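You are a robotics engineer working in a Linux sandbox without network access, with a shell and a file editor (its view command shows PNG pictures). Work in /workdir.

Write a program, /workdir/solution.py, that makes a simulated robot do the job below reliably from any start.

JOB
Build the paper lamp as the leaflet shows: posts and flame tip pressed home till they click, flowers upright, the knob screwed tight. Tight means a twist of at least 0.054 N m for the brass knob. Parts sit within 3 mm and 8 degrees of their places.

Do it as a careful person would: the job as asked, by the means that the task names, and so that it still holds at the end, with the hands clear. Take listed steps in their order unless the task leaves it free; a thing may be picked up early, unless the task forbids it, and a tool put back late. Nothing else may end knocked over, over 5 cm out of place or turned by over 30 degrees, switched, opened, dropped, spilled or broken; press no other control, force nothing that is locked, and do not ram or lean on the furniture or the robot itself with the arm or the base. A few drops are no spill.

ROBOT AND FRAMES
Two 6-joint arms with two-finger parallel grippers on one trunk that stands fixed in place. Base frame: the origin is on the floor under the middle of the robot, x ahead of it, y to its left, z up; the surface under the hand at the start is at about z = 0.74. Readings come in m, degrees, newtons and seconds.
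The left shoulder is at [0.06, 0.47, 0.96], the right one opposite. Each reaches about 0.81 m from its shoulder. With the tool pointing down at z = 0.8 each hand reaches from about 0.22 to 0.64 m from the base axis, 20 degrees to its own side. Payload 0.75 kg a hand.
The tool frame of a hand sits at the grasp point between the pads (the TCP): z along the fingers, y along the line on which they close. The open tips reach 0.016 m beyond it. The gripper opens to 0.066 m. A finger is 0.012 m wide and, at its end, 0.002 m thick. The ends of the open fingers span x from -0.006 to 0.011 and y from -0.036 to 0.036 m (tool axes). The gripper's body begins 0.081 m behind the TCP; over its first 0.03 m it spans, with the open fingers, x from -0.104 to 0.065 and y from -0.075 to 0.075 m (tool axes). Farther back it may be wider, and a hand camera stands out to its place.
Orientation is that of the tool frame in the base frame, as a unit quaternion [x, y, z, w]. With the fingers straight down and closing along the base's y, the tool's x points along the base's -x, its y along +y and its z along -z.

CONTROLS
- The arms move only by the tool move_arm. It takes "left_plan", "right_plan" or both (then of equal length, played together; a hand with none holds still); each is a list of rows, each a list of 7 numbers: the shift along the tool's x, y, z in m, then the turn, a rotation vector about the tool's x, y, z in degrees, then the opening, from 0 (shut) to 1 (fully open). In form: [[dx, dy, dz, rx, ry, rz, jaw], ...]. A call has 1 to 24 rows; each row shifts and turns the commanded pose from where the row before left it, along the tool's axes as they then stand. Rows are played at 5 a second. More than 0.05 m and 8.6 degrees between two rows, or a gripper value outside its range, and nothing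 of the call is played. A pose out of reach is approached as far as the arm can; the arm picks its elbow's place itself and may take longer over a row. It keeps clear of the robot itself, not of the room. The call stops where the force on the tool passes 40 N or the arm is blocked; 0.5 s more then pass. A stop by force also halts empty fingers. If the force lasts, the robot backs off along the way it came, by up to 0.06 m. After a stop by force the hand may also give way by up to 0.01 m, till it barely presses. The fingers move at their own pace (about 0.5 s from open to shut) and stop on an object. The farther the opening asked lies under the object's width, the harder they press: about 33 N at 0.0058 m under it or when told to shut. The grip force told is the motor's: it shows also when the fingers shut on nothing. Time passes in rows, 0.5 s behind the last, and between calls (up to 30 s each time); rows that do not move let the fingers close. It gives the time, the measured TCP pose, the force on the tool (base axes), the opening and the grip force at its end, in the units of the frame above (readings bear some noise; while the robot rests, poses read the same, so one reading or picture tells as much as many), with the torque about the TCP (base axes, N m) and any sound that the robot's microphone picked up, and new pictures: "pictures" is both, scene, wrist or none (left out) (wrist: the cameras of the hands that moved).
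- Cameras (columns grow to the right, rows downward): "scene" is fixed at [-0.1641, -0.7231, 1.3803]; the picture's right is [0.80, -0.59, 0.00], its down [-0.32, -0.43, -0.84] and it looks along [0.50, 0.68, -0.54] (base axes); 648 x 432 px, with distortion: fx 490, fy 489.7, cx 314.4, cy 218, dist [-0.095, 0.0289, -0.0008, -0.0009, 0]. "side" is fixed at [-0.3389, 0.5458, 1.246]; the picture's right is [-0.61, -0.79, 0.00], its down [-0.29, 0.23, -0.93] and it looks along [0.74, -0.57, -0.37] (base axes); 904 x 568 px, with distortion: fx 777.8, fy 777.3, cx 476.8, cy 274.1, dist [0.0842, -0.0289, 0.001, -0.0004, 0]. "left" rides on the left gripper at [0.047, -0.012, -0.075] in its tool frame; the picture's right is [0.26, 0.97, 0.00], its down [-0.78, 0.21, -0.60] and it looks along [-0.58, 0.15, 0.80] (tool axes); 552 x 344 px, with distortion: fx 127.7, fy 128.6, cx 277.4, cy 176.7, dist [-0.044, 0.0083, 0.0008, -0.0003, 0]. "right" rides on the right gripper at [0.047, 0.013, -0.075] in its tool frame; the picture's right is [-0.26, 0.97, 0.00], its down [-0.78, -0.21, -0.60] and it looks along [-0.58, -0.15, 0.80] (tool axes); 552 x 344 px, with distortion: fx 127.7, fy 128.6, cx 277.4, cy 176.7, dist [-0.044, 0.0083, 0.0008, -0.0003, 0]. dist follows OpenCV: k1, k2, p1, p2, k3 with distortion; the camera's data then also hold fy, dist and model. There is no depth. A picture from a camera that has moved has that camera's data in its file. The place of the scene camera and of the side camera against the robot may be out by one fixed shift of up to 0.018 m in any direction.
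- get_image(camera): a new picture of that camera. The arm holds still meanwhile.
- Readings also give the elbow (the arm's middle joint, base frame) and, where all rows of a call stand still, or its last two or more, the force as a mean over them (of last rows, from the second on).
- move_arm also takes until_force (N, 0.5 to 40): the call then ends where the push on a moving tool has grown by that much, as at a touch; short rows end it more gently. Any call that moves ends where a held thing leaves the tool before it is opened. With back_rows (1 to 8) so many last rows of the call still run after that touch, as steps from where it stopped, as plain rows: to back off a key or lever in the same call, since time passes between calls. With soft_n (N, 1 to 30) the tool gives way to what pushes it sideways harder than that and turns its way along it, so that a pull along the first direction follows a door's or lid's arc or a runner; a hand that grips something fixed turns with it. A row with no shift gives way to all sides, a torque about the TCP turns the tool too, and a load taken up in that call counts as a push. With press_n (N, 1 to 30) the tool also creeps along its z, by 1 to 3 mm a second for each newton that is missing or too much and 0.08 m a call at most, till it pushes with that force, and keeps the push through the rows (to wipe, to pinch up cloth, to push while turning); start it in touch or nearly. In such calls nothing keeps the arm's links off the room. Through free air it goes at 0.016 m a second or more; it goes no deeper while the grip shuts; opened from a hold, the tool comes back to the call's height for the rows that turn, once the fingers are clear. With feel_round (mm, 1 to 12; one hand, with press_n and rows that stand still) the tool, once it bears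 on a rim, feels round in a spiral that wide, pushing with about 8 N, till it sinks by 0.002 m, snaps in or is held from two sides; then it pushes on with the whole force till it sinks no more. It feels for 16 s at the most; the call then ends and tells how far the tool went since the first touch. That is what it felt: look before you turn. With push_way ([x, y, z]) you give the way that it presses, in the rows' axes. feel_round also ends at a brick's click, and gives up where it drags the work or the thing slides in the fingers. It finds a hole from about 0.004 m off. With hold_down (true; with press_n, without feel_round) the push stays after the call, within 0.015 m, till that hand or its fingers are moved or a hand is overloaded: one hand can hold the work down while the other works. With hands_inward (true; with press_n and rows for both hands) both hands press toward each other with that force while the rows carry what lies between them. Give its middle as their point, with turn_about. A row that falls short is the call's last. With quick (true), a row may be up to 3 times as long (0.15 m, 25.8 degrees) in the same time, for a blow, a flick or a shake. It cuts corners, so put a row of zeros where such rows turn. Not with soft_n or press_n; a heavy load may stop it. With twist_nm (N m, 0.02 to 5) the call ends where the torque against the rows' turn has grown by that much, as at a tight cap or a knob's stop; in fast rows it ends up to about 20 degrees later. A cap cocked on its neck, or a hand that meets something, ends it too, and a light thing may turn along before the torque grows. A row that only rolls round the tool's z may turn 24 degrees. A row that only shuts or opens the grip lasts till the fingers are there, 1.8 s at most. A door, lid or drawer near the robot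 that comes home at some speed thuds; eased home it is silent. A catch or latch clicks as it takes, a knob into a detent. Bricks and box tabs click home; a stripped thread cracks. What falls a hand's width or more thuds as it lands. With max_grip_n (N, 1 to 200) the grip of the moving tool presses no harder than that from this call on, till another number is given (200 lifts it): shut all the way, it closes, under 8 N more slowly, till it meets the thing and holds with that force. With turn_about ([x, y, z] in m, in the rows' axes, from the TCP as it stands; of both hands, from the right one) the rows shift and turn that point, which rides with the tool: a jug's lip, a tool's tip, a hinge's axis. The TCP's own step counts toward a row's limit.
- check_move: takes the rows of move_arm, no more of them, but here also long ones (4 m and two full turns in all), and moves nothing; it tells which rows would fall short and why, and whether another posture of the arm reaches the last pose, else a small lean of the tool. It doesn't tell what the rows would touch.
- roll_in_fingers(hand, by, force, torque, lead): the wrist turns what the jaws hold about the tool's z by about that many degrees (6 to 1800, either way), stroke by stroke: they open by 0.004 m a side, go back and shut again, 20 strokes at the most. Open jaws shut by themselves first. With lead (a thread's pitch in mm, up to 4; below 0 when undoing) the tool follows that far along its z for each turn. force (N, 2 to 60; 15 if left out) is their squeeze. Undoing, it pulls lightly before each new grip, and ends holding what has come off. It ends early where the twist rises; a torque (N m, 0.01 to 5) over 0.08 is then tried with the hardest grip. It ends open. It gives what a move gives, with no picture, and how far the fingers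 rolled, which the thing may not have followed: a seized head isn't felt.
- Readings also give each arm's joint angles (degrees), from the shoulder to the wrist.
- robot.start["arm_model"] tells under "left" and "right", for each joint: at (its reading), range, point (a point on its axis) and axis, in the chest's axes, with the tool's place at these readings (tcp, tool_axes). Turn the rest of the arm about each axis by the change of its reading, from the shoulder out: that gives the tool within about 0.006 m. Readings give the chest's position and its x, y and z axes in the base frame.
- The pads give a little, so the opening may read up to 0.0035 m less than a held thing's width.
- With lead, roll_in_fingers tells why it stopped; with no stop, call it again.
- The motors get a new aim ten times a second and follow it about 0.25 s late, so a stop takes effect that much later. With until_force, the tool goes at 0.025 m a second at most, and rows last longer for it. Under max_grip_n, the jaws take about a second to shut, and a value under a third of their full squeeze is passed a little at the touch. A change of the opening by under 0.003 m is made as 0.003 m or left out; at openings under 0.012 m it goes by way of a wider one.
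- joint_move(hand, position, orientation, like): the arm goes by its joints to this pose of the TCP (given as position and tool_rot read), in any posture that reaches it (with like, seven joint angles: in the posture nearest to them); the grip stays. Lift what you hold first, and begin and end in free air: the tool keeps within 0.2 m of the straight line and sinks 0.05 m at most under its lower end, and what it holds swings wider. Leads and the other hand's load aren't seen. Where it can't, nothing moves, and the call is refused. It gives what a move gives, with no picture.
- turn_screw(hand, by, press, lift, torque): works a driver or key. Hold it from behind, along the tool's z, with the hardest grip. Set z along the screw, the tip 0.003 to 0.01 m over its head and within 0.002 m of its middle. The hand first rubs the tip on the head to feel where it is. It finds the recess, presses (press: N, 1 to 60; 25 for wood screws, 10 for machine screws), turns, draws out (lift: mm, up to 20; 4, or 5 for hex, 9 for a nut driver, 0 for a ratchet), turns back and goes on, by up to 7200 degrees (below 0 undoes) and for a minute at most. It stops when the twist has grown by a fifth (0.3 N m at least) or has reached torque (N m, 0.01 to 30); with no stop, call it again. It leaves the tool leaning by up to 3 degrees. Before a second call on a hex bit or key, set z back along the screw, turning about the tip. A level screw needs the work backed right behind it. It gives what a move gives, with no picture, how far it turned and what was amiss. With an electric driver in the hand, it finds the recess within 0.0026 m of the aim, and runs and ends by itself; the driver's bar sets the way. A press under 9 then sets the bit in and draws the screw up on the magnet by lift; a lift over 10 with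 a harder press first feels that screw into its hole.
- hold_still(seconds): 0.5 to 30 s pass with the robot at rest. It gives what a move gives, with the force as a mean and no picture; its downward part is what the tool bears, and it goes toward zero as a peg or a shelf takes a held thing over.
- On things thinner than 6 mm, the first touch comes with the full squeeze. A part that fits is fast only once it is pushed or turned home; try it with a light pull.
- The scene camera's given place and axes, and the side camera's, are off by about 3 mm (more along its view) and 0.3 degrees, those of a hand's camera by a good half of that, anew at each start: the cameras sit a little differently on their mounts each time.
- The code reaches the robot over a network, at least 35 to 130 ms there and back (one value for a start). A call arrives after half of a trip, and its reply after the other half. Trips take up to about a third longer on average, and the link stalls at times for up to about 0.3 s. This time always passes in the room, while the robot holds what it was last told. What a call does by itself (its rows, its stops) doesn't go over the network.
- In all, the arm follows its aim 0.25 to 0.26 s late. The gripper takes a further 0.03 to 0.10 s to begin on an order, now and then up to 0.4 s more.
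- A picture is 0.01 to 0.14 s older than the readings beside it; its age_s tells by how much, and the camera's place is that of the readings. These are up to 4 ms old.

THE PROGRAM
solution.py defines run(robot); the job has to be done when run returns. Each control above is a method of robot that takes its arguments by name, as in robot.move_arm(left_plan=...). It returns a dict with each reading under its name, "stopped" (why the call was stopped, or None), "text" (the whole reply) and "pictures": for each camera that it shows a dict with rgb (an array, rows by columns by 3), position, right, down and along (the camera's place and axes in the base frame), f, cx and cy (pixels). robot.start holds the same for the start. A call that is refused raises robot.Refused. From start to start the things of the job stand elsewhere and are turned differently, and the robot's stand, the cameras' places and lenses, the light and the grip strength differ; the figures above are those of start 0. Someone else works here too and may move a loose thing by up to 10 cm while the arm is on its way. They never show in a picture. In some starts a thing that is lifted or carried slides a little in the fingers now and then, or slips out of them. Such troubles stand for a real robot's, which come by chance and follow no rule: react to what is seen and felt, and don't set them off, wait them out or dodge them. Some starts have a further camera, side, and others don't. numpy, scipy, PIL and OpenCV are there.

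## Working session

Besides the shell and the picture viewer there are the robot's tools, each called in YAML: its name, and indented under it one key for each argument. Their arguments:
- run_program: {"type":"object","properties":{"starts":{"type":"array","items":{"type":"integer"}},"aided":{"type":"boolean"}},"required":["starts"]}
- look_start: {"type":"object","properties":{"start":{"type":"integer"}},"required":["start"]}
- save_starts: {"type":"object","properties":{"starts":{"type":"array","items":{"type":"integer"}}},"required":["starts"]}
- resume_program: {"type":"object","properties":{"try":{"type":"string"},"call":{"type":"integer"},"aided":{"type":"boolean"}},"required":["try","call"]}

Start 0 reads:
time_s: 0.0
left_position: [0.3527, 0.2234, 1.0155]
left_tool_rot: [0.002, 1.0, 0.005, -0.005]
left_contact_force: [-0.1, -0.1, -0.2]
left_moment: [-0.02, 0.01, -0.02]
left_width: 0.0659
left_finger_force: 0.0
left_joint angles: [40.1, 5.5, 0.0, 91.8, 0.0, 83.6, 39.9]
left_elbow: [0.1267, 0.4129, 1.253]
right_position: [0.3459, -0.0652, 1.0239]
right_tool_rot: [-0.003, 1.0, -0.008, -0.005]
right_contact_force: [0.5, -1.0, -0.1]
right_moment: [0.03, -0.01, -0.02]
right_width: 0.0659
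right_finger_force: 0.0
right_joint angles: [54.8, 29.9, 0.0, 53.7, 0.0, 97.5, 54.4]
right_elbow: [0.176, -0.3059, 1.1899]
chest position: [-0.0002, 0.0001, 0.9599]
chest axes: [[1.0, 0.0, 0.0], [0.0, 1.0, 0.0], [0.0, 0.0, 1.0]]
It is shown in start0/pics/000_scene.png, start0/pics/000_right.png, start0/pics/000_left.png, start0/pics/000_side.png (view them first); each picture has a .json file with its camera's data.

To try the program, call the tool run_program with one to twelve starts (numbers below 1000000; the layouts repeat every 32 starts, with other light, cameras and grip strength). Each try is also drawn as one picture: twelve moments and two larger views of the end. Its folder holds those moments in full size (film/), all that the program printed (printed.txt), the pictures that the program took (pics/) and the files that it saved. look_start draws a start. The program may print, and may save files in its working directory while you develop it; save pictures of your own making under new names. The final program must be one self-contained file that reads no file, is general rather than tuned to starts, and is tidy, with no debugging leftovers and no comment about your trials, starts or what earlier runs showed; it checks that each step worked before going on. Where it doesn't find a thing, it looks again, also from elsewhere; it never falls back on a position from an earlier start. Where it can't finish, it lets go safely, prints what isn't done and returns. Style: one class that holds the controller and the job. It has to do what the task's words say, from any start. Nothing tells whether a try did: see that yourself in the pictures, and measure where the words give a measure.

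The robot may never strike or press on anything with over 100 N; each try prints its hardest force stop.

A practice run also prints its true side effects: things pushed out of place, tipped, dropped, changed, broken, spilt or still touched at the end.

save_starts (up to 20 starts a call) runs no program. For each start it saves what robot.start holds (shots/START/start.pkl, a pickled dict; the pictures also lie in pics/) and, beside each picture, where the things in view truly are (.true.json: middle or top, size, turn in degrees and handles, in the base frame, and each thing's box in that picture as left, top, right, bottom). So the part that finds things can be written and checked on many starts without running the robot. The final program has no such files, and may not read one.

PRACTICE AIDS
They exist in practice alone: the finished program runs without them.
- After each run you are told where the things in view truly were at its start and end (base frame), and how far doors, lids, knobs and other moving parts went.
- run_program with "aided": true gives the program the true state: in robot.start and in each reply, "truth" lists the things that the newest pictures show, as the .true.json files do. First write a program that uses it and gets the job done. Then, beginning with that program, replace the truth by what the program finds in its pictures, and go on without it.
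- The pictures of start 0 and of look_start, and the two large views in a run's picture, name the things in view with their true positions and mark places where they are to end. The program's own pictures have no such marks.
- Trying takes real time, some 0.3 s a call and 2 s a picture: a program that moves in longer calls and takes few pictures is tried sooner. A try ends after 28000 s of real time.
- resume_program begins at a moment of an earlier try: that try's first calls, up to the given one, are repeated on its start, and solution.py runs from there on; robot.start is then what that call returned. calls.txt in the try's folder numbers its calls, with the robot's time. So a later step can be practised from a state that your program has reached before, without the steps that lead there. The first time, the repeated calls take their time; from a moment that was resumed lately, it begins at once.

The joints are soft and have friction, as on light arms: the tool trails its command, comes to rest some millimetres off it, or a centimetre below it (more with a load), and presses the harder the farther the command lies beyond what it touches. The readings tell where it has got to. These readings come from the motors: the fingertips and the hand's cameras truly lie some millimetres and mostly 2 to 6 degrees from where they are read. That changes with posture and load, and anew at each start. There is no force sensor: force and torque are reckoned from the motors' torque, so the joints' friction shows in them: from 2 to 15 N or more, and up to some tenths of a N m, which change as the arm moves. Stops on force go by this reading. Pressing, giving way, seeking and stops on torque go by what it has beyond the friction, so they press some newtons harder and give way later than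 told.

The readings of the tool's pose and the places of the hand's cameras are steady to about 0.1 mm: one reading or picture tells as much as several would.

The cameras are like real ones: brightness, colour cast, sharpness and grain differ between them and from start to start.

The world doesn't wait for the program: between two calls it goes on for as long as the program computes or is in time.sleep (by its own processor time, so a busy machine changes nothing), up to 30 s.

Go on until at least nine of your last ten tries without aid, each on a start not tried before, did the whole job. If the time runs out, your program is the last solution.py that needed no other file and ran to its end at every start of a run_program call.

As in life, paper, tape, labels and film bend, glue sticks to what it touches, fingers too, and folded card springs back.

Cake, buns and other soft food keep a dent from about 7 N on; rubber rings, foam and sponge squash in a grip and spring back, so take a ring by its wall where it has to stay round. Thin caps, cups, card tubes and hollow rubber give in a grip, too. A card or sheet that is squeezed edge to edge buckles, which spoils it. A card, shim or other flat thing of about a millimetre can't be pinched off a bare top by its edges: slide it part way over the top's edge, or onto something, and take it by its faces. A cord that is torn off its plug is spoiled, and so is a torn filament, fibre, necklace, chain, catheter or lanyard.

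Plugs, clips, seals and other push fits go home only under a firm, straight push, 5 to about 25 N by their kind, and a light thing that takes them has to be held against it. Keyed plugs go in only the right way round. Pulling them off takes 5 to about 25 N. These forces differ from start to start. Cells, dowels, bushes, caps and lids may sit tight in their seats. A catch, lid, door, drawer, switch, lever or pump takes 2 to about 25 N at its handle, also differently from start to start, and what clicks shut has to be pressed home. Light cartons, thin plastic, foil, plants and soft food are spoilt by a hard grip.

```bash
cd /workdir; ls -laR . | head -50; for f in start0/pics/*.json; do echo $f; cat $f; echo; done; nproc; free -g; python3 -c "import sys,numpy,scipy,cv2,PIL; print(sys.version,numpy.__version__,scipy.__version__,cv2.__version__)"
```

```text
.:
total 16
drwxr-xr-x  4 agent agent 4096 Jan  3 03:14 .
drwxr-xr-x 22 root  root  4096 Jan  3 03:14 ..
drwxr-xr-x  2 agent agent 4096 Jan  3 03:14 pics
drwxr-xr-x  3 agent agent 4096 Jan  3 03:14 start0

./pics:
total 8
drwxr-xr-x 2 agent agent 4096 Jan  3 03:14 .
drwxr-xr-x 4 agent agent 4096 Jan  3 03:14 ..

./start0:
total 12
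drwxr-xr-x 3 agent agent 4096 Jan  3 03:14 .
drwxr-xr-x 4 agent agent 4096 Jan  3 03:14 ..
drwxr-xr-x 2 agent agent 4096 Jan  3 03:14 pics

./start0/pics:
total 1876
drwxr-xr-x 2 agent agent   4096 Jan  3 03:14 .
drwxr-xr-x 3 agent agent   4096 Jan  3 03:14 ..
-rw-r--r-- 1 agent agent    272 Jan  1  1970 000_left.json
-rw-r--r-- 1 agent agent 317638 Jan  1  1970 000_left.png
-rw-r--r-- 1 agent agent    277 Jan  1  1970 000_right.json
-rw-r--r-- 1 agent agent 278935 Jan  1  1970 000_right.png
-rw-r--r-- 1 agent agent    279 Jan  1  1970 000_scene.json
-rw-r--r-- 1 agent agent 489927 Jan  1  1970 000_scene.png
-rw-r--r-- 1 agent agent    277 Jan  1  1970 000_side.json
-rw-r--r-- 1 agent agent 799376 Jan  1  1970 000_side.png
start0/pics/000_left.json
{"position": [0.3054, 0.2108, 1.091], "right": [-0.254, 0.9671, 0.0123], "down": [0.7834, 0.1982, 0.589], "along": [0.5673, 0.1592, -0.808], "f": 127.7, "cx": 277.4, "cy": 176.7, "fy": 128.6, "dist": [-0.044, 0.0083, 0.0008, -0.0003, 0], "model": "radial", "age_s": 0.035}
start0/pics/000_right.json
{"position": [0.3002, -0.0544, 1.099], "right": [0.2505, 0.968, -0.0184], "down": [0.7833, -0.1915, 0.5914], "along": [0.5689, -0.1626, -0.8061], "f": 127.7, "cx": 277.4, "cy": 176.7, "fy": 128.6, "dist": [-0.044, 0.0083, 0.0008, -0.0003, 0], "model": "radial", "age_s": 0.036}
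start0/pics/000_scene.json
{"position": [-0.1641, -0.7231, 1.3803], "right": [0.8045, -0.5939, 0.0], "down": [-0.3203, -0.4338, -0.8422], "along": [0.5002, 0.6775, -0.5392], "f": 490.0, "cx": 314.4, "cy": 218.0, "fy": 489.7, "dist": [-0.095, 0.0289, -0.0008, -0.0009, 0], "model": "radial", "age_s": 0.096}
start0/pics/000_side.json
{"position": [-0.3389, 0.5458, 1.246], "right": [-0.6125, -0.7905, 0.0], "down": [-0.2909, 0.2253, -0.9299], "along": [0.7351, -0.5695, -0.3679], "f": 777.8, "cx": 476.8, "cy": 274.1, "fy": 777.3, "dist": [0.0842, -0.0289, 0.001, -0.0004, 0], "model": "radial", "age_s": 0.096}
2
               total        used        free      shared  buff/cache   available
Mem:               3           0           3           0           0           3
Swap:              0           0           0
3.13.15 (main, Aug  5 2026, 12:25:43) [GCC 15.3.0] 2.3.5 1.16.1 4.12.0
```

View /workdir/start0/pics/000_scene.png

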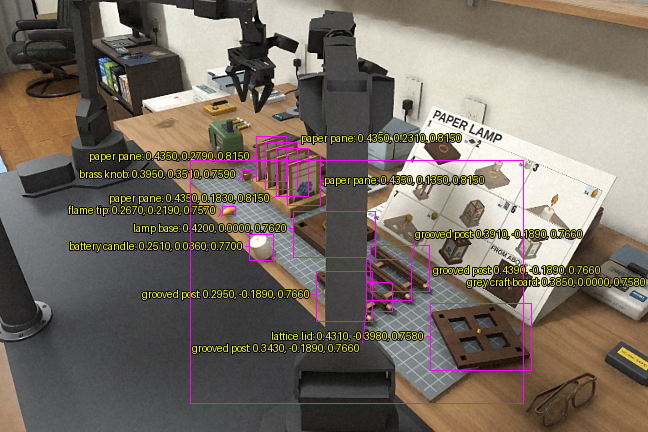

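View /workdir/start0/pics/000_side.png

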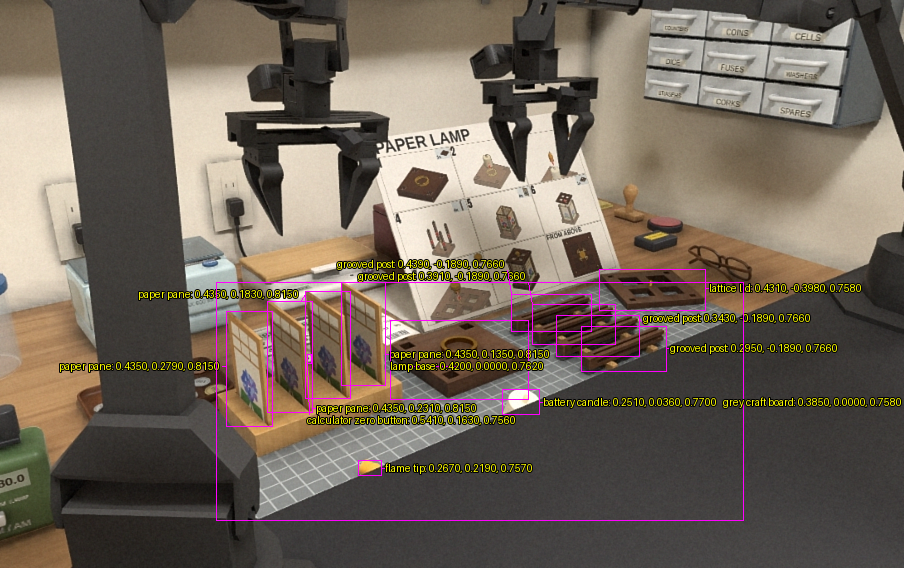

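View /workdir/start0/pics/000_left.png

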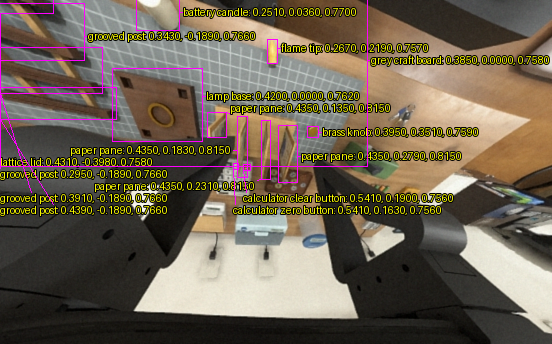

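View /workdir/start0/pics/000_right.png

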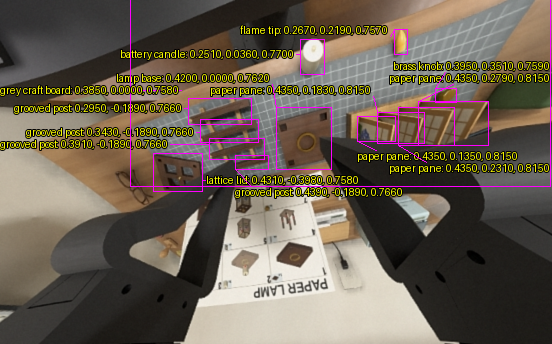

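save_starts:
  starts: [0,1,2,3,4,5,6,7,8,9,10,11,12,13,14,15]

```text
shots/0: start.pkl, pics/000_scene.true.json, pics/000_right.true.json, pics/000_left.true.json, pics/000_side.true.json
shots/1: start.pkl, pics/000_scene.true.json, pics/000_right.true.json, pics/000_left.true.json, pics/000_side.true.json
shots/2: start.pkl, pics/000_scene.true.json, pics/000_right.true.json, pics/000_left.true.json, pics/000_side.true.json
shots/3: start.pkl, pics/000_scene.true.json, pics/000_right.true.json, pics/000_left.true.json, pics/000_side.true.json
shots/4: start.pkl, pics/000_scene.true.json, pics/000_right.true.json, pics/000_left.true.json, pics/000_side.true.json
shots/5: start.pkl, pics/000_scene.true.json, pics/000_right.true.json, pics/000_left.true.json, pics/000_side.true.json
shots/6: start.pkl, pics/000_scene.true.json, pics/000_right.true.json, pics/000_left.true.json, pics/000_side.true.json
shots/7: start.pkl, pics/000_scene.true.json, pics/000_right.true.json, pics/000_left.true.json, pics/000_side.true.json
shots/8: start.pkl, pics/000_scene.true.json, pics/000_right.true.json, pics/000_left.true.json, pics/000_side.true.json
shots/9: start.pkl, pics/000_scene.true.json, pics/000_right.true.json, pics/000_left.true.json, pics/000_side.true.json
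shots/10: start.pkl, pics/000_scene.true.json, pics/000_right.true.json, pics/000_left.true.json, pics/000_side.true.json
shots/11: start.pkl, pics/000_scene.true.json, pics/000_right.true.json, pics/000_left.true.json, pics/000_side.true.json
shots/12: start.pkl, pics/000_scene.true.json, pics/000_right.true.json, pics/000_left.true.json, pics/000_side.true.json
shots/13: start.pkl, pics/000_scene.true.json, pics/000_right.true.json, pics/000_left.true.json, pics/000_side.true.json
shots/14: start.pkl, pics/000_scene.true.json, pics/000_right.true.json, pics/000_left.true.json, pics/000_side.true.json
shots/15: start.pkl, pics/000_scene.true.json, pics/000_right.true.json, pics/000_left.true.json, pics/000_side.true.json
```

```bash
cd /workdir; ls -R shots/0; cat shots/0/pics/000_scene.true.json; echo; cat shots/0/pics/000_left.true.json; python3 -c "
import pickle
d=pickle.load(open('shots/0/start.pkl','rb'))
for k,v in d.items():
    if k=='pictures':
        for c,p in v.items(): print(c,{a:(b if a!='rgb' else b.shape) for a,b in p.items()})
    else: print(k,repr(v))
"
```

```text
shots/0:
pics
start.pkl

shots/0/pics:
000_left.json
000_left.png
000_left.true.json
000_right.json
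000_right.png
000_right.true.json
000_scene.json
000_scene.png
000_scene.true.json
000_side.json
000_side.png
000_side.true.json
{"time_s": 0.0, "things": [{"name": "battery candle", "centre": [0.251, 0.036, 0.77], "size": [0.038, 0.038, 0.05], "yaw": -8.0, "tilt": 20, "foot_top_z": [0.739, 0.8], "box": [249, 234, 273, 260]}, {"name": "paper pane", "centre": [0.435, 0.135, 0.815], "size": [0.09, 0.004, 0.13], "yaw": 0.0, "tilt": 0, "foot_top_z": [0.75, 0.88], "box": [287, 155, 320, 205]}, {"name": "paper pane", "centre": [0.435, 0.183, 0.815], "size": [0.09, 0.004, 0.13], "yaw": 0.0, "tilt": 0, "foot_top_z": [0.75, 0.88], "box": [276, 148, 308, 196]}, {"name": "paper pane", "centre": [0.435, 0.231, 0.815], "size": [0.09, 0.004, 0.13], "yaw": 0.0, "tilt": 0, "foot_top_z": [0.75, 0.88], "box": [265, 142, 297, 189]}, {"name": "paper pane", "centre": [0.435, 0.279, 0.815], "size": [0.09, 0.004, 0.13], "yaw": 0.0, "tilt": 0, "foot_top_z": [0.75, 0.88], "box": [256, 136, 286, 181]}, {"name": "lattice lid", "centre": [0.431, -0.398, 0.758], "size": [0.128, 0.128, 0.02], "yaw": 153.0, "tilt": 0, "foot_top_z": [0.748, 0.768], "box": [430, 303, 531, 370]}, {"name": "flame tip", "centre": [0.267, 0.219, 0.757], "size": [0.018, 0.018, 0.035], "yaw": 14.0, "tilt": 86, "foot_top_z": [0.747, 0.767], "box": [222, 206, 235, 215]}, {"name": "grooved post", "centre": [0.295, -0.189, 0.766], "size": [0.016, 0.016, 0.155], "yaw": -151.0, "tilt": 90, "foot_top_z": [0.758, 0.774], "box": [316, 271, 372, 321]}, {"name": "grooved post", "centre": [0.343, -0.189, 0.766], "size": [0.016, 0.016, 0.155], "yaw": -151.0, "tilt": 90, "foot_top_z": [0.758, 0.774], "box": [366, 282, 392, 311]}, {"name": "grooved post", "centre": [0.391, -0.189, 0.766], "size": [0.016, 0.016, 0.155], "yaw": -151.0, "tilt":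 90, "foot_top_z": [0.758, 0.774], "box": [366, 259, 411, 300]}, {"name": "grooved post", "centre": [0.439, -0.189, 0.766], "size": [0.016, 0.016, 0.155], "yaw": -151.0, "tilt": 90, "foot_top_z": [0.758, 0.774], "box": [370, 245, 429, 291]}, {"name": "brass knob", "centre": [0.395, 0.351, 0.759], "size": [0.028, 0.028, 0.022], "yaw": 153.0, "tilt": 0, "foot_top_z": [0.748, 0.77], "box": [242, 170, 252, 181]}, {"name": "lamp base", "centre": [0.42, 0.0, 0.762], "size": [0.132, 0.132, 0.029], "yaw": -90.0, "tilt": 0, "foot_top_z": [0.748, 0.777], "box": [293, 211, 375, 257]}, {"name": "grey craft board", "centre": [0.385, 0.0, 0.758], "size": [0.88, 0.24, 0.036], "yaw": -90.0, "tilt": 0, "foot_top_z": [0.74, 0.776], "box": [190, 160, 523, 403]}, {"name": "calculator clear button", "centre": [0.541, 0.19, 0.756], "handles": [[0.541, 0.19, 0.757]], "moves": "slides", "axis": [0.0, 0.0, -1.0], "now": -0.0, "shut_open": [0.0, 0.002]}, {"name": "calculator zero button", "centre": [0.541, 0.163, 0.756], "handles": [[0.541, 0.163, 0.757]], "moves": "slides", "axis": [0.0, 0.0, -1.0], "now": -0.0, "shut_open": [0.0, 0.002]}]}
{"time_s": 0.0, "things": [{"name": "battery candle", "centre": [0.251, 0.036, 0.77], "size": [0.038, 0.038, 0.05], "yaw": -8.0, "tilt": 20, "foot_top_z": [0.739, 0.8], "box": [136, -2, 179, 30]}, {"name": "paper pane", "centre": [0.435, 0.135, 0.815], "size": [0.09, 0.004, 0.13], "yaw": 0.0, "tilt": 0, "foot_top_z": [0.75, 0.88], "box": [207, 112, 226, 137]}, {"name": "paper pane", "centre": [0.435, 0.183, 0.815], "size": [0.09, 0.004, 0.13], "yaw": 0.0, "tilt": 0, "foot_top_z": [0.75, 0.88], "box": [237, 116, 247, 177]}, {"name": "paper pane", "centre": [0.435, 0.231, 0.815], "size": [0.09, 0.004, 0.13], "yaw": 0.0, "tilt": 0, "foot_top_z": [0.75, 0.88], "box":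 [261, 120, 270, 179]}, {"name": "paper pane", "centre": [0.435, 0.279, 0.815], "size": [0.09, 0.004, 0.13], "yaw": 0.0, "tilt": 0, "foot_top_z": [0.75, 0.88], "box": [278, 125, 297, 182]}, {"name": "lattice lid", "centre": [0.431, -0.398, 0.758], "size": [0.128, 0.128, 0.02], "yaw": 153.0, "tilt": 0, "foot_top_z": [0.748, 0.768], "box": [-29, 111, -21, 121]}, {"name": "flame tip", "centre": [0.267, 0.219, 0.757], "size": [0.018, 0.018, 0.035], "yaw": 14.0, "tilt": 86, "foot_top_z": [0.747, 0.767], "box": [267, 39, 277, 63]}, {"name": "grooved post", "centre": [0.295, -0.189, 0.766], "size": [0.016, 0.016, 0.155], "yaw": -151.0, "tilt": 90, "foot_top_z": [0.758, 0.774], "box": [-67, -40, 53, 13]}, {"name": "grooved post", "centre": [0.343, -0.189, 0.766], "size": [0.016, 0.016, 0.155], "yaw": -151.0, "tilt": 90, "foot_top_z": [0.758, 0.774], "box": [-52, 3, 84, 60]}, {"name": "grooved post", "centre": [0.391, -0.189, 0.766], "size": [0.016, 0.016, 0.155], "yaw": -151.0, "tilt": 90, "foot_top_z": [0.758, 0.774], "box": [-40, 47, 102, 93]}, {"name": "grooved post", "centre": [0.439, -0.189, 0.766], "size": [0.016, 0.016, 0.155], "yaw": -151.0, "tilt": 90, "foot_top_z": [0.758, 0.774], "box": [-10, 87, 116, 119]}, {"name": "brass knob", "centre": [0.395, 0.351, 0.759], "size": [0.028, 0.028, 0.022], "yaw": 153.0, "tilt": 0, "foot_top_z": [0.748, 0.77], "box": [307, 126, 318, 137]}, {"name": "lamp base", "centre": [0.42, 0.0, 0.762], "size": [0.132, 0.132, 0.029], "yaw": -90.0, "tilt": 0, "foot_top_z": [0.748, 0.777], "box": [112, 68, 202, 141]}, {"name": "grey craft board", "centre": [0.385, 0.0, 0.758], "size": [0.88, 0.24, 0.036], "yaw": -90.0, "tilt": 0, "foot_top_z": [0.74, 0.776], "box": [-67, -40, 367, 166]}, {"name": "calculator clear button", "centre": [0.541, 0.19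, 0.756], "handles": [[0.541, 0.19, 0.757]], "moves": "slides", "axis": [0.0, 0.0, -1.0], "now": -0.0, "shut_open": [0.0, 0.002], "box": [243, 164, 250, 170]}, {"name": "calculator zero button", "centre": [0.541, 0.163, 0.756], "handles": [[0.541, 0.163, 0.757]], "moves": "slides", "axis": [0.0, 0.0, -1.0], "now": -0.0, "shut_open": [0.0, 0.002], "box": [233, 163, 238, 169]}]}stopped None
text 'time_s: 0.0\nleft_position: [0.3527, 0.2234, 1.0155]\nleft_tool_rot: [0.002, 1.0, 0.005, -0.005]\nleft_contact_force: [-0.1, -0.1, -0.2]\nleft_moment: [-0.02, 0.01, -0.02]\nleft_width: 0.0659\nleft_finger_force: 0.0\nleft_joint angles: [40.1, 5.5, 0.0, 91.8, 0.0, 83.6, 39.9]\nleft_elbow: [0.1267, 0.4129, 1.253]\nright_position: [0.3459, -0.0652, 1.0239]\nright_tool_rot: [-0.003, 1.0, -0.008, -0.005]\nright_contact_force: [0.5, -1.0, -0.1]\nright_moment: [0.03, -0.01, -0.02]\nright_width: 0.0659\nright_finger_force: 0.0\nright_joint angles: [54.8, 29.9, 0.0, 53.7, 0.0, 97.5, 54.4]\nright_elbow: [0.176, -0.3059, 1.1899]\nchest position: [-0.0002, 0.0001, 0.9599]\nchest axes: [[1.0, 0.0, 0.0], [0.0, 1.0, 0.0], [0.0, 0.0, 1.0]]'
time_s 0.0
left_position [0.3527, 0.2234, 1.0155]
left_tool_rot [0.002, 1.0, 0.005, -0.005]
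left_contact_force [-0.1, -0.1, -0.2]
left_moment [-0.02, 0.01, -0.02]
left_width 0.0659
left_finger_force 0.0
left_joint angles [40.1, 5.5, 0.0, 91.8, 0.0, 83.6, 39.9]
left_elbow [0.1267, 0.4129, 1.253]
right_position [0.3459, -0.0652, 1.0239]
right_tool_rot [-0.003, 1.0, -0.008, -0.005]
right_contact_force [0.5, -1.0, -0.1]
right_moment [0.03, -0.01, -0.02]
right_width 0.0659
right_finger_force 0.0
right_joint angles [54.8, 29.9, 0.0, 53.7, 0.0, 97.5, 54.4]
right_elbow [0.176, -0.3059, 1.1899]
chest position [-0.0002, 0.0001, 0.9599]
chest axes [[1.0, 0.0, 0.0], [0.0, 1.0, 0.0], [0.0, 0.0, 1.0]]
scene {'position': array([-0.1641, -0.7231,  1.3803]), 'right': array([ 0.8045, -0.5939,  0.    ]), 'down': array([-0.3203, -0.4338, -0.8422]), 'along': array([ 0.5002,  0.6775, -0.5392]), 'f': 490.0, 'cx': 314.4, 'cy': 218.0, 'fy': 489.7, 'dist': array([-0.095 ,  0.0289, -0.0008, -0.0009,  0.    ]), 'model': 'radial', 'age_s': 0.096, 'rgb': (432, 648, 3)}
right {'position': array([ 0.3002, -0.0544,  1.099 ]), 'right': array([ 0.2505,  0.968 , -0.0184]), 'down': array([ 0.7833, -0.1915,  0.5914]), 'along': array([ 0.5689, -0.1626, -0.8061]), 'f': 127.7, 'cx': 277.4, 'cy': 176.7, 'fy': 128.6, 'dist': array([-0.044 ,  0.0083,  0.0008, -0.0003,  0.    ]), 'model': 'radial', 'age_s': 0.036, 'rgb': (344, 552, 3)}
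left {'position': array([0.3054, 0.2108, 1.091 ]), 'right': array([-0.254 ,  0.9671,  0.0123]), 'down': array([0.7834, 0.1982, 0.589 ]), 'along': array([ 0.5673,  0.1592, -0.808 ]), 'f': 127.7, 'cx': 277.4, 'cy': 176.7, 'fy': 128.6, 'dist': array([-0.044 ,  0.0083,  0.0008, -0.0003,  0.    ]), 'model': 'radial', 'age_s': 0.035, 'rgb': (344, 552, 3)}
side {'position': array([-0.3389,  0.5458,  1.246 ]), 'right': array([-0.6125, -0.7905,  0.    ]), 'down': array([-0.2909,  0.2253, -0.9299]), 'along': array([ 0.7351, -0.5695, -0.3679]), 'f': 777.8, 'cx': 476.8, 'cy': 274.1, 'fy': 777.3, 'dist': array([ 0.0842, -0.0289,  0.001 , -0.0004,  0.    ]), 'model': 'radial', 'age_s': 0.096, 'rgb': (568, 904, 3)}
arm_model {'left': {'at': [40.11, 5.51, 0.0, 91.75, 0.01, 83.63, 39.9], 'range': [[-175.0, 175.0], [-104.0, 70.0], [0.0, 0.0], [2.0, 178.0], [-175.0, 175.0], [-105.0, 126.0], [-175.0, 175.0]], 'point': [[0.06, 0.47, -0.0481], [0.06, 0.47, 0.0], [0.06, 0.47, 0.0], [0.1274, 0.4133, 0.2929], [0.2791, 0.2854, 0.2676], [0.355, 0.2215, 0.255], [0.3537, 0.2225, 0.1502]], 'axis': [[0.0, 0.0, -1.0], [0.6443, 0.7648, 0.0], [0.0, 0.0, 0.0], [0.6443, 0.7648, 0.0], [-0.7586, 0.6391, 0.1264], [0.6443, 0.7648, -0.0002], [0.012, -0.0098, 0.9999]], 'slides': [False, False, False, False, False, False, False], 'tcp': [0.3526, 0.2235, 0.0553], 'tool_axes': [[-0.9999, 0.0028, 0.0113], [0.0029, 0.9999, 0.0098], [-0.0112, 0.0098, -0.9999]]}, 'right': {'at': [54.77, 29.91, 0.0, 53.73, -0.03, 97.48, 54.44], 'range': [[-175.0, 175.0], [-104.0, 70.0], [0.0, 0.0], [2.0, 178.0], [-175.0, 175.0], [-105.0, 126.0], [-175.0, 175.0]], 'point': [[0.06, -0.47, -0.048], [0.06, -0.47, 0.0], [0.06, -0.47, 0.0], [0.1761, -0.3057, 0.2304], [0.2907, -0.1433, 0.2525], [0.3481, -0.0621, 0.2636], [0.3469, -0.0638, 0.1589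]], 'axis': [[0.0, 0.0, 1.0], [-0.8168, 0.5769, 0.0], [0.0, 0.0, 0.0], [-0.8168, 0.5769, 0.0], [0.5733, 0.8118, 0.1108], [-0.8168, 0.5769, -0.0005], [-0.0109, -0.0163, -0.9998]], 'slides': [False, False, False, False, False, False, False], 'tcp': [0.346, -0.0654, 0.0639], 'tool_axes': [[-0.9999, -0.0047, 0.0102], [-0.0049, 0.9999, -0.0162], [-0.0101, -0.0163, -0.9998]]}}
```

save_starts:
  starts: [16,17,18,19]

```text
shots/16: start.pkl, pics/000_scene.true.json, pics/000_right.true.json, pics/000_left.true.json, pics/000_side.true.json
shots/17: start.pkl, pics/000_scene.true.json, pics/000_right.true.json, pics/000_left.true.json, pics/000_side.true.json
shots/18: start.pkl, pics/000_scene.true.json, pics/000_right.true.json, pics/000_left.true.json, pics/000_side.true.json
shots/19: start.pkl, pics/000_scene.true.json, pics/000_right.true.json, pics/000_left.true.json, pics/000_side.true.json
```

```bash
cd /workdir; cat > summ.py <<'E'
import json,glob,pickle,sys
for s in range(20):
    th={}
    d=pickle.load(open(f'shots/{s}/start.pkl','rb'))
    print('== start',s,list(d['pictures']), d['left_position'],d['right_position'], 'chest',d['chest position'], 'scene',d['pictures']['scene']['position'],'side',d['pictures']['side']['position'] if 'side' in d['pictures'] else None)
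    for f in glob.glob(f'shots/{s}/pics/*.true.json'):
        for t in json.load(open(f))['things']:
            th[(t['name'],tuple(t['centre']))]=t
    for k in sorted(th):
        t=th[k]
        if 'size' in t: print('  ',t['name'],t['centre'],t['size'],t['yaw'],t['tilt'],t['foot_top_z'])
E
python3 summ.py | head -190
```

```text
== start 0 ['scene', 'right', 'left', 'side'] [0.3527, 0.2234, 1.0155] [0.3459, -0.0652, 1.0239] chest [-0.0002, 0.0001, 0.9599] scene [-0.1641 -0.7231  1.3803] side [-0.3389  0.5458  1.246 ]
   battery candle [0.251, 0.036, 0.77] [0.038, 0.038, 0.05] -8.0 20 [0.739, 0.8]
   brass knob [0.395, 0.351, 0.759] [0.028, 0.028, 0.022] 153.0 0 [0.748, 0.77]
   flame tip [0.267, 0.219, 0.757] [0.018, 0.018, 0.035] 14.0 86 [0.747, 0.767]
   grey craft board [0.385, 0.0, 0.758] [0.88, 0.24, 0.036] -90.0 0 [0.74, 0.776]
   grooved post [0.295, -0.189, 0.766] [0.016, 0.016, 0.155] -151.0 90 [0.758, 0.774]
   grooved post [0.343, -0.189, 0.766] [0.016, 0.016, 0.155] -151.0 90 [0.758, 0.774]
   grooved post [0.391, -0.189, 0.766] [0.016, 0.016, 0.155] -151.0 90 [0.758, 0.774]
   grooved post [0.439, -0.189, 0.766] [0.016, 0.016, 0.155] -151.0 90 [0.758, 0.774]
   lamp base [0.42, 0.0, 0.762] [0.132, 0.132, 0.029] -90.0 0 [0.748, 0.777]
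   lattice lid [0.431, -0.398, 0.758] [0.128, 0.128, 0.02] 153.0 0 [0.748, 0.768]
   paper pane [0.435, 0.135, 0.815] [0.09, 0.004, 0.13] 0.0 0 [0.75, 0.88]
   paper pane [0.435, 0.183, 0.815] [0.09, 0.004, 0.13] 0.0 0 [0.75, 0.88]
   paper pane [0.435, 0.231, 0.815] [0.09, 0.004, 0.13] 0.0 0 [0.75, 0.88]
   paper pane [0.435, 0.279, 0.815] [0.09, 0.004, 0.13] 0.0 0 [0.75, 0.88]
== start 1 ['scene', 'right', 'left', 'side'] [0.352, 0.6853, 1.0311] [0.3404, -0.2416, 1.0295] chest [-0.0001, 0.0, 0.9599] scene [-0.0264  0.6214  1.7322] side [0.0599 1.0208 1.2498]
   battery candle [0.449, 0.113, 0.773] [0.038, 0.038, 0.05] 136.0 0 [0.748, 0.798]
   brass knob [0.424, 0.254, 0.759] [0.028, 0.028, 0.022] -125.0 0 [0.748, 0.77]
   bunch of keys [0.499, 0.429, 0.743] [0.07, 0.064, 0.007] 22.0 0 [0.74, 0.747]
   flame tip [0.396, -0.149, 0.749] [0.018, 0.018, 0.035] 162.0 86 [0.738, 0.76]
   grey craft board [0.535, -0.1, 0.758] [0.88, 0.24, 0.036] -90.0 0 [0.74, 0.776]
   grooved post [0.445, -0.289, 0.766] [0.016, 0.016, 0.155] -137.0 90 [0.758, 0.774]
   grooved post [0.493, -0.289, 0.766] [0.016, 0.016, 0.155] -137.0 90 [0.758, 0.774]
   grooved post [0.541, -0.289, 0.766] [0.016, 0.016, 0.155] -137.0 90 [0.758, 0.774]
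   grooved post [0.589, -0.289, 0.766] [0.016, 0.016, 0.155] -137.0 90 [0.758, 0.774]
   lamp base [0.57, -0.1, 0.762] [0.132, 0.132, 0.029] -90.0 0 [0.748, 0.777]
   lattice lid [0.508, -0.478, 0.758] [0.128, 0.128, 0.02] -44.0 0 [0.748, 0.768]
   paper pane [0.585, 0.035, 0.815] [0.09, 0.004, 0.13] 0.0 0 [0.75, 0.88]
   paper pane [0.585, 0.083, 0.815] [0.09, 0.004, 0.13] 0.0 0 [0.75, 0.88]
   paper pane [0.585, 0.131, 0.815] [0.09, 0.004, 0.13] 0.0 0 [0.75, 0.88]
   paper pane [0.585, 0.179, 0.815] [0.09, 0.004, 0.13] 0.0 0 [0.75, 0.88]
== start 2 ['scene', 'right', 'left', 'side'] [0.3192, 0.1507, 1.0214] [0.3393, -0.0952, 1.0351] chest [0.0001, -0.0001, 0.9602] scene [0.1323 0.664  1.3701] side [0.5894 1.0372 1.4052]
   battery candle [0.345, 0.002, 0.773] [0.038, 0.038, 0.05] -124.0 0 [0.748, 0.798]
   brass knob [0.302, 0.223, 0.751] [0.028, 0.028, 0.022] 45.0 0 [0.74, 0.762]
   flame tip [0.338, 0.067, 0.757] [0.018, 0.018, 0.035] -55.0 86 [0.747, 0.767]
   grey craft board [0.435, 0.05, 0.758] [0.88, 0.24, 0.036] -90.0 0 [0.74, 0.776]
   grooved post [0.345, -0.139, 0.766] [0.016, 0.016, 0.155] -144.0 90 [0.758, 0.774]
   grooved post [0.393, -0.139, 0.766] [0.016, 0.016, 0.155] -144.0 90 [0.758, 0.774]
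   grooved post [0.441, -0.139, 0.766] [0.016, 0.016, 0.155] -144.0 90 [0.758, 0.774]
   grooved post [0.489, -0.139, 0.766] [0.016, 0.016, 0.155] -144.0 90 [0.758, 0.774]
   lamp base [0.47, 0.05, 0.762] [0.132, 0.132, 0.029] -90.0 0 [0.748, 0.777]
   lattice lid [0.387, -0.313, 0.758] [0.128, 0.128, 0.02] 14.0 0 [0.748, 0.768]
   paper pane [0.485, 0.185, 0.815] [0.09, 0.004, 0.13] 0.0 0 [0.75, 0.88]
   paper pane [0.485, 0.233, 0.815] [0.09, 0.004, 0.13] 0.0 0 [0.75, 0.88]
   paper pane [0.485, 0.281, 0.815] [0.09, 0.004, 0.13] 0.0 0 [0.75, 0.88]
   paper pane [0.485, 0.329, 0.815] [0.09, 0.004, 0.13] 0.0 0 [0.75, 0.88]
== start 3 ['scene', 'right', 'left', 'side'] [0.3218, 0.1458, 1.0301] [0.3804, -0.1686, 0.9875] chest [0.0001, -0.0, 0.96] scene [0.6114 0.4347 1.5431] side [-0.5135 -1.3867  1.5767]
   battery candle [0.301, -0.099, 0.77] [0.038, 0.038, 0.05] 165.0 20 [0.738, 0.801]
   brass knob [0.404, 0.158, 0.759] [0.028, 0.028, 0.022] -106.0 0 [0.748, 0.77]
   flame tip [0.323, 0.203, 0.757] [0.018, 0.018, 0.035] 121.0 85 [0.747, 0.768]
   grey craft board [0.435, -0.05, 0.758] [0.88, 0.24, 0.036] -90.0 0 [0.74, 0.776]
   grooved post [0.345, -0.239, 0.766] [0.016, 0.016, 0.155] -149.0 90 [0.758, 0.774]
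   grooved post [0.393, -0.239, 0.766] [0.016, 0.016, 0.155] -149.0 90 [0.758, 0.774]
   grooved post [0.441, -0.239, 0.766] [0.016, 0.016, 0.155] -149.0 90 [0.758, 0.774]
   grooved post [0.489, -0.239, 0.766] [0.016, 0.016, 0.155] -149.0 90 [0.758, 0.774]
   lamp base [0.47, -0.05, 0.762] [0.132, 0.132, 0.029] -90.0 0 [0.748, 0.777]
   lamp leaflet [0.668, -0.327, 0.873] [0.42, 0.193, 0.265] -90.0 0 [0.74, 1.005]
   lattice lid [0.464, -0.416, 0.758] [0.128, 0.128, 0.02] 71.0 0 [0.748, 0.768]
   paper pane [0.485, 0.085, 0.815] [0.09, 0.004, 0.13] 0.0 0 [0.75, 0.88]
   paper pane [0.485, 0.133, 0.815] [0.09, 0.004, 0.13] 0.0 0 [0.75, 0.88]
   paper pane [0.485, 0.181, 0.815] [0.09, 0.004, 0.13] 0.0 0 [0.75, 0.88]
   paper pane [0.485, 0.229, 0.815] [0.09, 0.004, 0.13] 0.0 0 [0.75, 0.88]
== start 4 ['scene', 'right', 'left', 'side'] [0.3455, 0.0688, 1.0313] [0.4218, -0.2299, 0.9926] chest [-0.0, 0.0, 0.9599] scene [-0.3697  0.515   1.648 ] side [-0.1454 -0.9104  1.2904]
   battery candle [0.37, -0.089, 0.773] [0.038, 0.038, 0.05] 82.0 0 [0.748, 0.798]
   brass knob [0.305, 0.177, 0.752] [0.028, 0.028, 0.022] 45.0 65 [0.731, 0.773]
   flame tip [0.294, 0.135, 0.749] [0.018, 0.018, 0.035] 146.0 86 [0.738, 0.76]
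   grey craft board [0.435, -0.15, 0.758] [0.88, 0.24, 0.036] -90.0 0 [0.74, 0.776]
   grooved post [0.345, -0.339, 0.766] [0.016, 0.016, 0.155] -150.0 90 [0.758, 0.774]
   grooved post [0.393, -0.339, 0.766] [0.016, 0.016, 0.155] -150.0 90 [0.758, 0.774]
   grooved post [0.441, -0.339, 0.766] [0.016, 0.016, 0.155] -150.0 90 [0.758, 0.774]
   grooved post [0.489, -0.339, 0.766] [0.016, 0.016, 0.155] -150.0 90 [0.758, 0.774]
   lamp base [0.47, -0.15, 0.762] [0.132, 0.132, 0.029] -90.0 0 [0.748, 0.777]
   lamp leaflet [0.669, -0.397, 0.873] [0.42, 0.193, 0.265] -91.0 0 [0.74, 1.005]
   lattice lid [0.443, -0.585, 0.758] [0.128, 0.128, 0.02] 73.0 0 [0.748, 0.768]
   paper pane [0.485, -0.015, 0.815] [0.09, 0.004, 0.13] 0.0 0 [0.75, 0.88]
   paper pane [0.485, 0.033, 0.815] [0.09, 0.004, 0.13] 0.0 0 [0.75, 0.88]
   paper pane [0.485, 0.081, 0.815] [0.09, 0.004, 0.13] 0.0 0 [0.75, 0.88]
   paper pane [0.485, 0.129, 0.815] [0.09, 0.004, 0.13] 0.0 0 [0.75, 0.88]
== start 5 ['scene', 'right', 'left', 'side'] [0.269, 0.1046, 1.0741] [0.3135, -0.162, 1.0395] chest [-0.0001, 0.0, 0.9601] scene [-0.4239  0.5461  1.6621] side [0.6517 0.6345 1.1981]
   battery candle [0.324, 0.023, 0.773] [0.038, 0.038, 0.05] 165.0 0 [0.748, 0.798]
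   brass knob [0.379, 0.148, 0.759] [0.028, 0.028, 0.022] -45.0 0 [0.748, 0.77]
   flame tip [0.322, 0.236, 0.757] [0.018, 0.018, 0.035] -139.0 83 [0.746, 0.768]
   grey craft board [0.435, -0.1, 0.758] [0.88, 0.24, 0.036] -90.0 0 [0.74, 0.776]
   grooved post [0.345, -0.289, 0.766] [0.016, 0.016, 0.155] -138.0 90 [0.758, 0.774]
   grooved post [0.393, -0.289, 0.766] [0.016, 0.016, 0.155] -138.0 90 [0.758, 0.774]
   grooved post [0.441, -0.289, 0.766] [0.016, 0.016, 0.155] -138.0 90 [0.758, 0.774]
   grooved post [0.489, -0.289, 0.766] [0.016, 0.016, 0.155] -138.0 90 [0.758, 0.774]
   lamp base [0.47, -0.1, 0.762] [0.132, 0.132, 0.029] -90.0 0 [0.748, 0.777]
   lattice lid [0.388, -0.534, 0.758] [0.128, 0.128, 0.02] -116.0 0 [0.748, 0.768]
   paper pane [0.485, 0.035, 0.815] [0.09, 0.004, 0.13] 0.0 0 [0.75, 0.88]
   paper pane [0.485, 0.083, 0.815] [0.09, 0.004, 0.13] 0.0 0 [0.75, 0.88]
   paper pane [0.485, 0.131, 0.815] [0.09, 0.004, 0.13] 0.0 0 [0.75, 0.88]
   paper pane [0.485, 0.179, 0.815] [0.09, 0.004, 0.13] 0.0 0 [0.75, 0.88]
== start 6 ['scene', 'right', 'left', 'side'] [0.3786, 0.1746, 0.9932] [0.3122, -0.1655, 1.0414] chest [0.0001, 0.0, 0.9601] scene [ 0.2111 -0.8591  1.4731] side [-0.0791  0.4778  1.181 ]
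   battery candle [0.429, 0.036, 0.773] [0.038, 0.038, 0.05] 14.0 0 [0.748, 0.798]
   brass knob [0.433, 0.129, 0.759] [0.028, 0.028, 0.022] -108.0 0 [0.748, 0.77]
   bunch of keys [0.501, 0.473, 0.743] [0.07, 0.064, 0.007] -5.0 0 [0.74, 0.747]
   flame tip [0.51, 0.187, 0.757] [0.018, 0.018, 0.035] 49.0 86 [0.747, 0.767]
   grey craft board [0.535, -0.1, 0.758] [0.88, 0.24, 0.036] -90.0 0 [0.74, 0.776]
   grooved post [0.445, -0.289, 0.766] [0.016, 0.016, 0.155] -144.0 90 [0.758, 0.774]
   grooved post [0.493, -0.289, 0.766] [0.016, 0.016, 0.155] -144.0 90 [0.758, 0.774]
   grooved post [0.541, -0.289, 0.766] [0.016, 0.016, 0.155] -144.0 90 [0.758, 0.774]
   grooved post [0.589, -0.289, 0.766] [0.016, 0.016, 0.155] -144.0 90 [0.758, 0.774]
   lamp base [0.57, -0.1, 0.762] [0.132, 0.132, 0.029] -90.0 0 [0.748, 0.777]
   lattice lid [0.563, -0.533, 0.758] [0.128, 0.128, 0.02] -95.0 0 [0.748, 0.768]
   paper pane [0.585, 0.035, 0.815] [0.09, 0.004, 0.13] 0.0 0 [0.75, 0.88]
   paper pane [0.585, 0.083, 0.815] [0.09, 0.004, 0.13] 0.0 0 [0.75, 0.88]
   paper pane [0.585, 0.131, 0.815] [0.09, 0.004, 0.13] 0.0 0 [0.75, 0.88]
   paper pane [0.585, 0.179, 0.815] [0.09, 0.004, 0.13] 0.0 0 [0.75, 0.88]
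== start 7 ['scene', 'right', 'left', 'side'] [0.2623, 0.1217, 1.0786] [0.2711, -0.0983, 1.0676] chest [0.0001, -0.0, 0.9599] scene [0.4015 0.4781 1.5683] side [-0.2678 -1.0592  1.3777]
   battery candle [0.363, -0.031, 0.773] [0.038, 0.038, 0.05] -81.0 0 [0.748, 0.798]
   brass knob [0.316, 0.248, 0.759] [0.028, 0.028, 0.022] -168.0 0 [0.748, 0.77]
   flame tip [0.384, 0.212, 0.757] [0.018, 0.018, 0.035] 47.0 86 [0.747, 0.767]
   grey craft board [0.435, 0.0, 0.758] [0.88, 0.24, 0.036] -90.0 0 [0.74, 0.776]
   grooved post [0.345, -0.189, 0.766] [0.016, 0.016, 0.155] -147.0 90 [0.758, 0.774]
   grooved post [0.393, -0.189, 0.766] [0.016, 0.016, 0.155] -147.0 90 [0.758, 0.774]
   grooved post [0.441, -0.189, 0.766] [0.016, 0.016, 0.155] -147.0 90 [0.758, 0.774]
   grooved post [0.489, -0.189, 0.766] [0.016, 0.016, 0.155] -147.0 90 [0.758, 0.774]
   lamp base [0.47, 0.0, 0.762] [0.132, 0.132, 0.029] -90.0 0 [0.748, 0.777]
   lattice lid [0.494, -0.421, 0.758] [0.128, 0.128, 0.02] 78.0 0 [0.748, 0.768]
   paper pane [0.485, 0.135, 0.815] [0.09, 0.004, 0.13] 0.0 0 [0.75, 0.88]
   paper pane [0.485, 0.183, 0.815] [0.09, 0.004, 0.13] 0.0 0 [0.75, 0.88]
   paper pane [0.485, 0.231, 0.815] [0.09, 0.004, 0.13] 0.0 0 [0.75, 0.88]
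   paper pane [0.485, 0.279, 0.815] [0.09, 0.004, 0.13] 0.0 0 [0.75, 0.88]
== start 8 ['scene', 'right', 'left', 'side'] [0.2756, 0.0868, 1.0764] [0.3582, -0.2133, 1.0645] chest [0.0001, -0.0, 0.96] scene [0.5429 0.5579 1.8831] side [-0.2794  0.414   1.1678]
   battery candle [0.391, 0.033, 0.773] [0.038, 0.038, 0.05] -105.0 0 [0.748, 0.798]
   brass knob [0.302, 0.22, 0.751] [0.028, 0.028, 0.022] -104.0 0 [0.74, 0.762]
   flame tip [0.323, -0.152, 0.757] [0.018, 0.018, 0.035] 127.0 85 [0.747, 0.768]
   grey craft board [0.435, -0.1, 0.758] [0.88, 0.24, 0.036] -90.0 0 [0.74, 0.776]
   grooved post [0.345, -0.289, 0.766] [0.016, 0.016, 0.155] -144.0 90 [0.758, 0.774]
   grooved post [0.393, -0.289, 0.766] [0.016, 0.016, 0.155] -144.0 90 [0.758, 0.774]
   grooved post [0.441, -0.289, 0.766] [0.016, 0.016, 0.155] -144.0 90 [0.758, 0.774]
   grooved post [0.489, -0.289, 0.766] [0.016, 0.016, 0.155] -144.0 90 [0.758, 0.774]
   lamp base [0.47, -0.1, 0.762] [0.132, 0.132, 0.029] -90.0 0 [0.748, 0.777]
   lamp leaflet [0.669, -0.328, 0.873] [0.42, 0.193, 0.265] -90.0 0 [0.74, 1.005]
   lattice lid [0.378, -0.471, 0.758] [0.128, 0.128, 0.02] 62.0 0 [0.748, 0.768]
   paper pane [0.485, 0.035, 0.815] [0.09, 0.004, 0.13] 0.0 0 [0.75, 0.88]
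   paper pane [0.485, 0.083, 0.815] [0.09, 0.004, 0.13] 0.0 0 [0.75, 0.88]
   paper pane [0.485, 0.131, 0.815] [0.09, 0.004, 0.13] 0.0 0 [0.75, 0.88]
   paper pane [0.485, 0.179, 0.815] [0.09, 0.004, 0.13] 0.0 0 [0.75, 0.88]
== start 9 ['scene', 'right', 'left', 'side'] [0.3432, 0.2383, 1.0337] [0.3433, -0.0757, 1.0011] chest [0.0, 0.0001, 0.9601] scene [ 0.8654 -0.304   1.6209] side [0.0702 0.7216 1.1429]
   battery candle [0.399, 0.042, 0.769] [0.038, 0.038, 0.05] 95.0 18 [0.739, 0.799]
   brass knob [0.403, 0.22, 0.751] [0.028, 0.028, 0.022] -145.0 0 [0.74, 0.762]
   flame tip [0.586, 0.155, 0.757] [0.018, 0.018, 0.035] -15.0 86 [0.747, 0.767]
   grey craft board [0.535, 0.05, 0.758] [0.88, 0.24, 0.036] -90.0 0 [0.74, 0.776]
   grooved post [0.445, -0.139, 0.766] [0.016, 0.016, 0.155] -146.0 90 [0.758, 0.774]
   grooved post [0.493, -0.139, 0.766] [0.016, 0.016, 0.155] -146.0 90 [0.758, 0.774]
   grooved post [0.541, -0.139, 0.766] [0.016, 0.016, 0.155] -146.0 90 [0.758, 0.774]
   grooved post [0.589, -0.139, 0.766] [0.016, 0.016, 0.155] -146.0 90 [0.758, 0.774]
   lamp base [0.57, 0.05, 0.762] [0.132, 0.132, 0.029] -90.0 0 [0.748, 0.777]
   lattice lid [0.48, -0.348, 0.758] [0.128, 0.128, 0.02] -92.0 0 [0.748, 0.768]
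   paper pane [0.585, 0.185, 0.815] [0.09, 0.004, 0.13] 0.0 0 [0.75, 0.88]
   paper pane [0.585, 0.233, 0.815] [0.09, 0.004, 0.13] 0.0 0 [0.75, 0.88]
   paper pane [0.585, 0.281, 0.815] [0.09, 0.004, 0.13] 0.0 0 [0.75, 0.88]
   paper pane [0.585, 0.329, 0.815] [0.09, 0.004, 0.13] 0.0 0 [0.75, 0.88]
== start 10 ['scene', 'right', 'left', 'side'] [0.3258, 0.1354, 0.9961] [0.2604, -0.1244, 1.0915] chest [0.0, -0.0, 0.96] scene [-0.0176 -0.8201  1.4074] side [0.6979 0.5831 1.2858]
   battery candle [0.394, 0.108, 0.769] [0.038, 0.038, 0.05] -147.0 14 [0.738, 0.799]
   brass knob [0.453, 0.222, 0.759] [0.028, 0.028, 0.022] -174.0 0 [0.748, 0.77]
   flame tip [0.494, 0.129, 0.757] [0.018, 0.018, 0.035] 71.0 86 [0.747, 0.767]
   grey craft board [0.535, -0.1, 0.758] [0.88, 0.24, 0.036] -90.0 0 [0.74, 0.776]
   grooved post [0.445, -0.289, 0.766] [0.016, 0.016, 0.155] -147.0 90 [0.758, 0.774]
   grooved post [0.493, -0.289, 0.766] [0.016, 0.016, 0.155] -147.0 90 [0.758, 0.774]
   grooved post [0.541, -0.289, 0.766] [0.016, 0.016, 0.155] -147.0 90 [0.758, 0.774]
   grooved post [0.589, -0.289, 0.766] [0.016, 0.016, 0.155] -147.0 90 [0.758, 0.774]
   lamp base [0.57, -0.1, 0.762] [0.132, 0.132, 0.029] -90.0 0 [0.748, 0.777]
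   lattice lid [0.571, -0.532, 0.758] [0.128, 0.128, 0.02] -38.0 0 [0.748, 0.768]
   paper pane [0.585, 0.035, 0.815] [0.09, 0.004, 0.13] 0.0 0 [0.75, 0.88]
   paper pane [0.585, 0.083, 0.815] [0.09, 0.004, 0.13] 0.0 0 [0.75, 0.88]
   paper pane [0.585, 0.131, 0.815] [0.09, 0.004, 0.13] 0.0 0 [0.75, 0.88]
   paper pane [0.585, 0.179, 0.815] [0.09, 0.004, 0.13] 0.0 0 [0.75, 0.88]
== start 11 ['scene', 'right', 'left', 'side'] [0.2661, 0.1131, 1.0828] [0.3186, -0.1515, 1.024] chest [-0.0, -0.0001, 0.96] scene [0.4853 0.4404 1.6607] side [-0.0686  0.5726  1.9383]
   battery candle [0.322, 0.071, 0.773] [0.038, 0.038, 0.05] -134.0 0 [0.748, 0.798]
   brass knob [0.478, 0.296, 0.759] [0.028, 0.028, 0.022] -137.0 0 [0.748, 0.77]
   flame tip [0.354, -0.054, 0.757] [0.018, 0.018, 0.035] -137.0 86 [0.747, 0.767]
   grey craft board [0.435, -0.05, 0.758] [0.88, 0.24, 0.036] -90.0 0 [0.74, 0.776]
   grooved post [0.345, -0.239, 0.766] [0.016, 0.016, 0.155] -146.0 90 [0.758, 0.774]
   grooved post [0.393, -0.239, 0.766] [0.016, 0.016, 0.155] -146.0 90 [0.758, 0.774]
   grooved post [0.441, -0.239, 0.766] [0.016, 0.016, 0.155] -146.0 90 [0.758, 0.774]
   grooved post [0.489, -0.239, 0.766] [0.016, 0.016, 0.155] -146.0 90 [0.758, 0.774]
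   lamp base [0.47, -0.05, 0.762] [0.132, 0.132, 0.029] -90.0 0 [0.748, 0.777]
   lamp leaflet [0.679, -0.28, 0.873] [0.42, 0.193, 0.265] -90.0 0 [0.74, 1.005]
   lattice lid [0.421, -0.498, 0.757] [0.128, 0.128, 0.02] -108.0 5 [0.74, 0.775]
   paper pane [0.485, 0.085, 0.815] [0.09, 0.004, 0.13] 0.0 0 [0.75, 0.88]
   paper pane [0.485, 0.133, 0.815] [0.09, 0.004, 0.13] 0.0 0 [0.75, 0.88]
   paper pane [0.485, 0.181, 0.815] [0.09, 0.004, 0.13] 0.0 0 [0.75, 0.88]
   paper pane [0.485, 0.229, 0.815] [0.09, 0.004, 0.13] 0.0 0 [0.75, 0.88]
== start 12 ['scene', 'right', 'left', 'side'] [0.3256, 0.1359, 1.0583] [0.2593, -0.1277, 1.0773] chest [0.0, 0.0001, 0.96] scene [ 0.2136 -0.8434  1.5463] side [0.2635 0.6565 1.2367]
   battery candle [0.351, 0.013, 0.77] [0.038, 0.038, 0.05] 90.0 20 [0.74, 0.8]
   brass knob [0.46, 0.22, 0.759] [0.028, 0.028, 0.022] -131.0 0 [0.748, 0.77]
   flame tip [0.42, 0.168, 0.757] [0.018, 0.018, 0.035] 61.0 86 [0.747, 0.767]Exception ignored on flushing sys.stdout:
BrokenPipeError: [Errno 32] Broken pipe
```

```bash
cd /workdir; python3 -c "
from PIL import Image
im=Image.open('shots/0/pics/000_side.png'); print(im.size)
im.crop((360,100,640,340)).resize((1400,1200),Image.LANCZOS).save('pics/a.png')
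im=Image.open('shots/0/pics/000_scene.png'); print(im.size)
im.crop((360,90,630,330)).resize((1350,1200),Image.LANCZOS).save('pics/b.png')
"
```

```text
(904, 568)
(648, 432)
```

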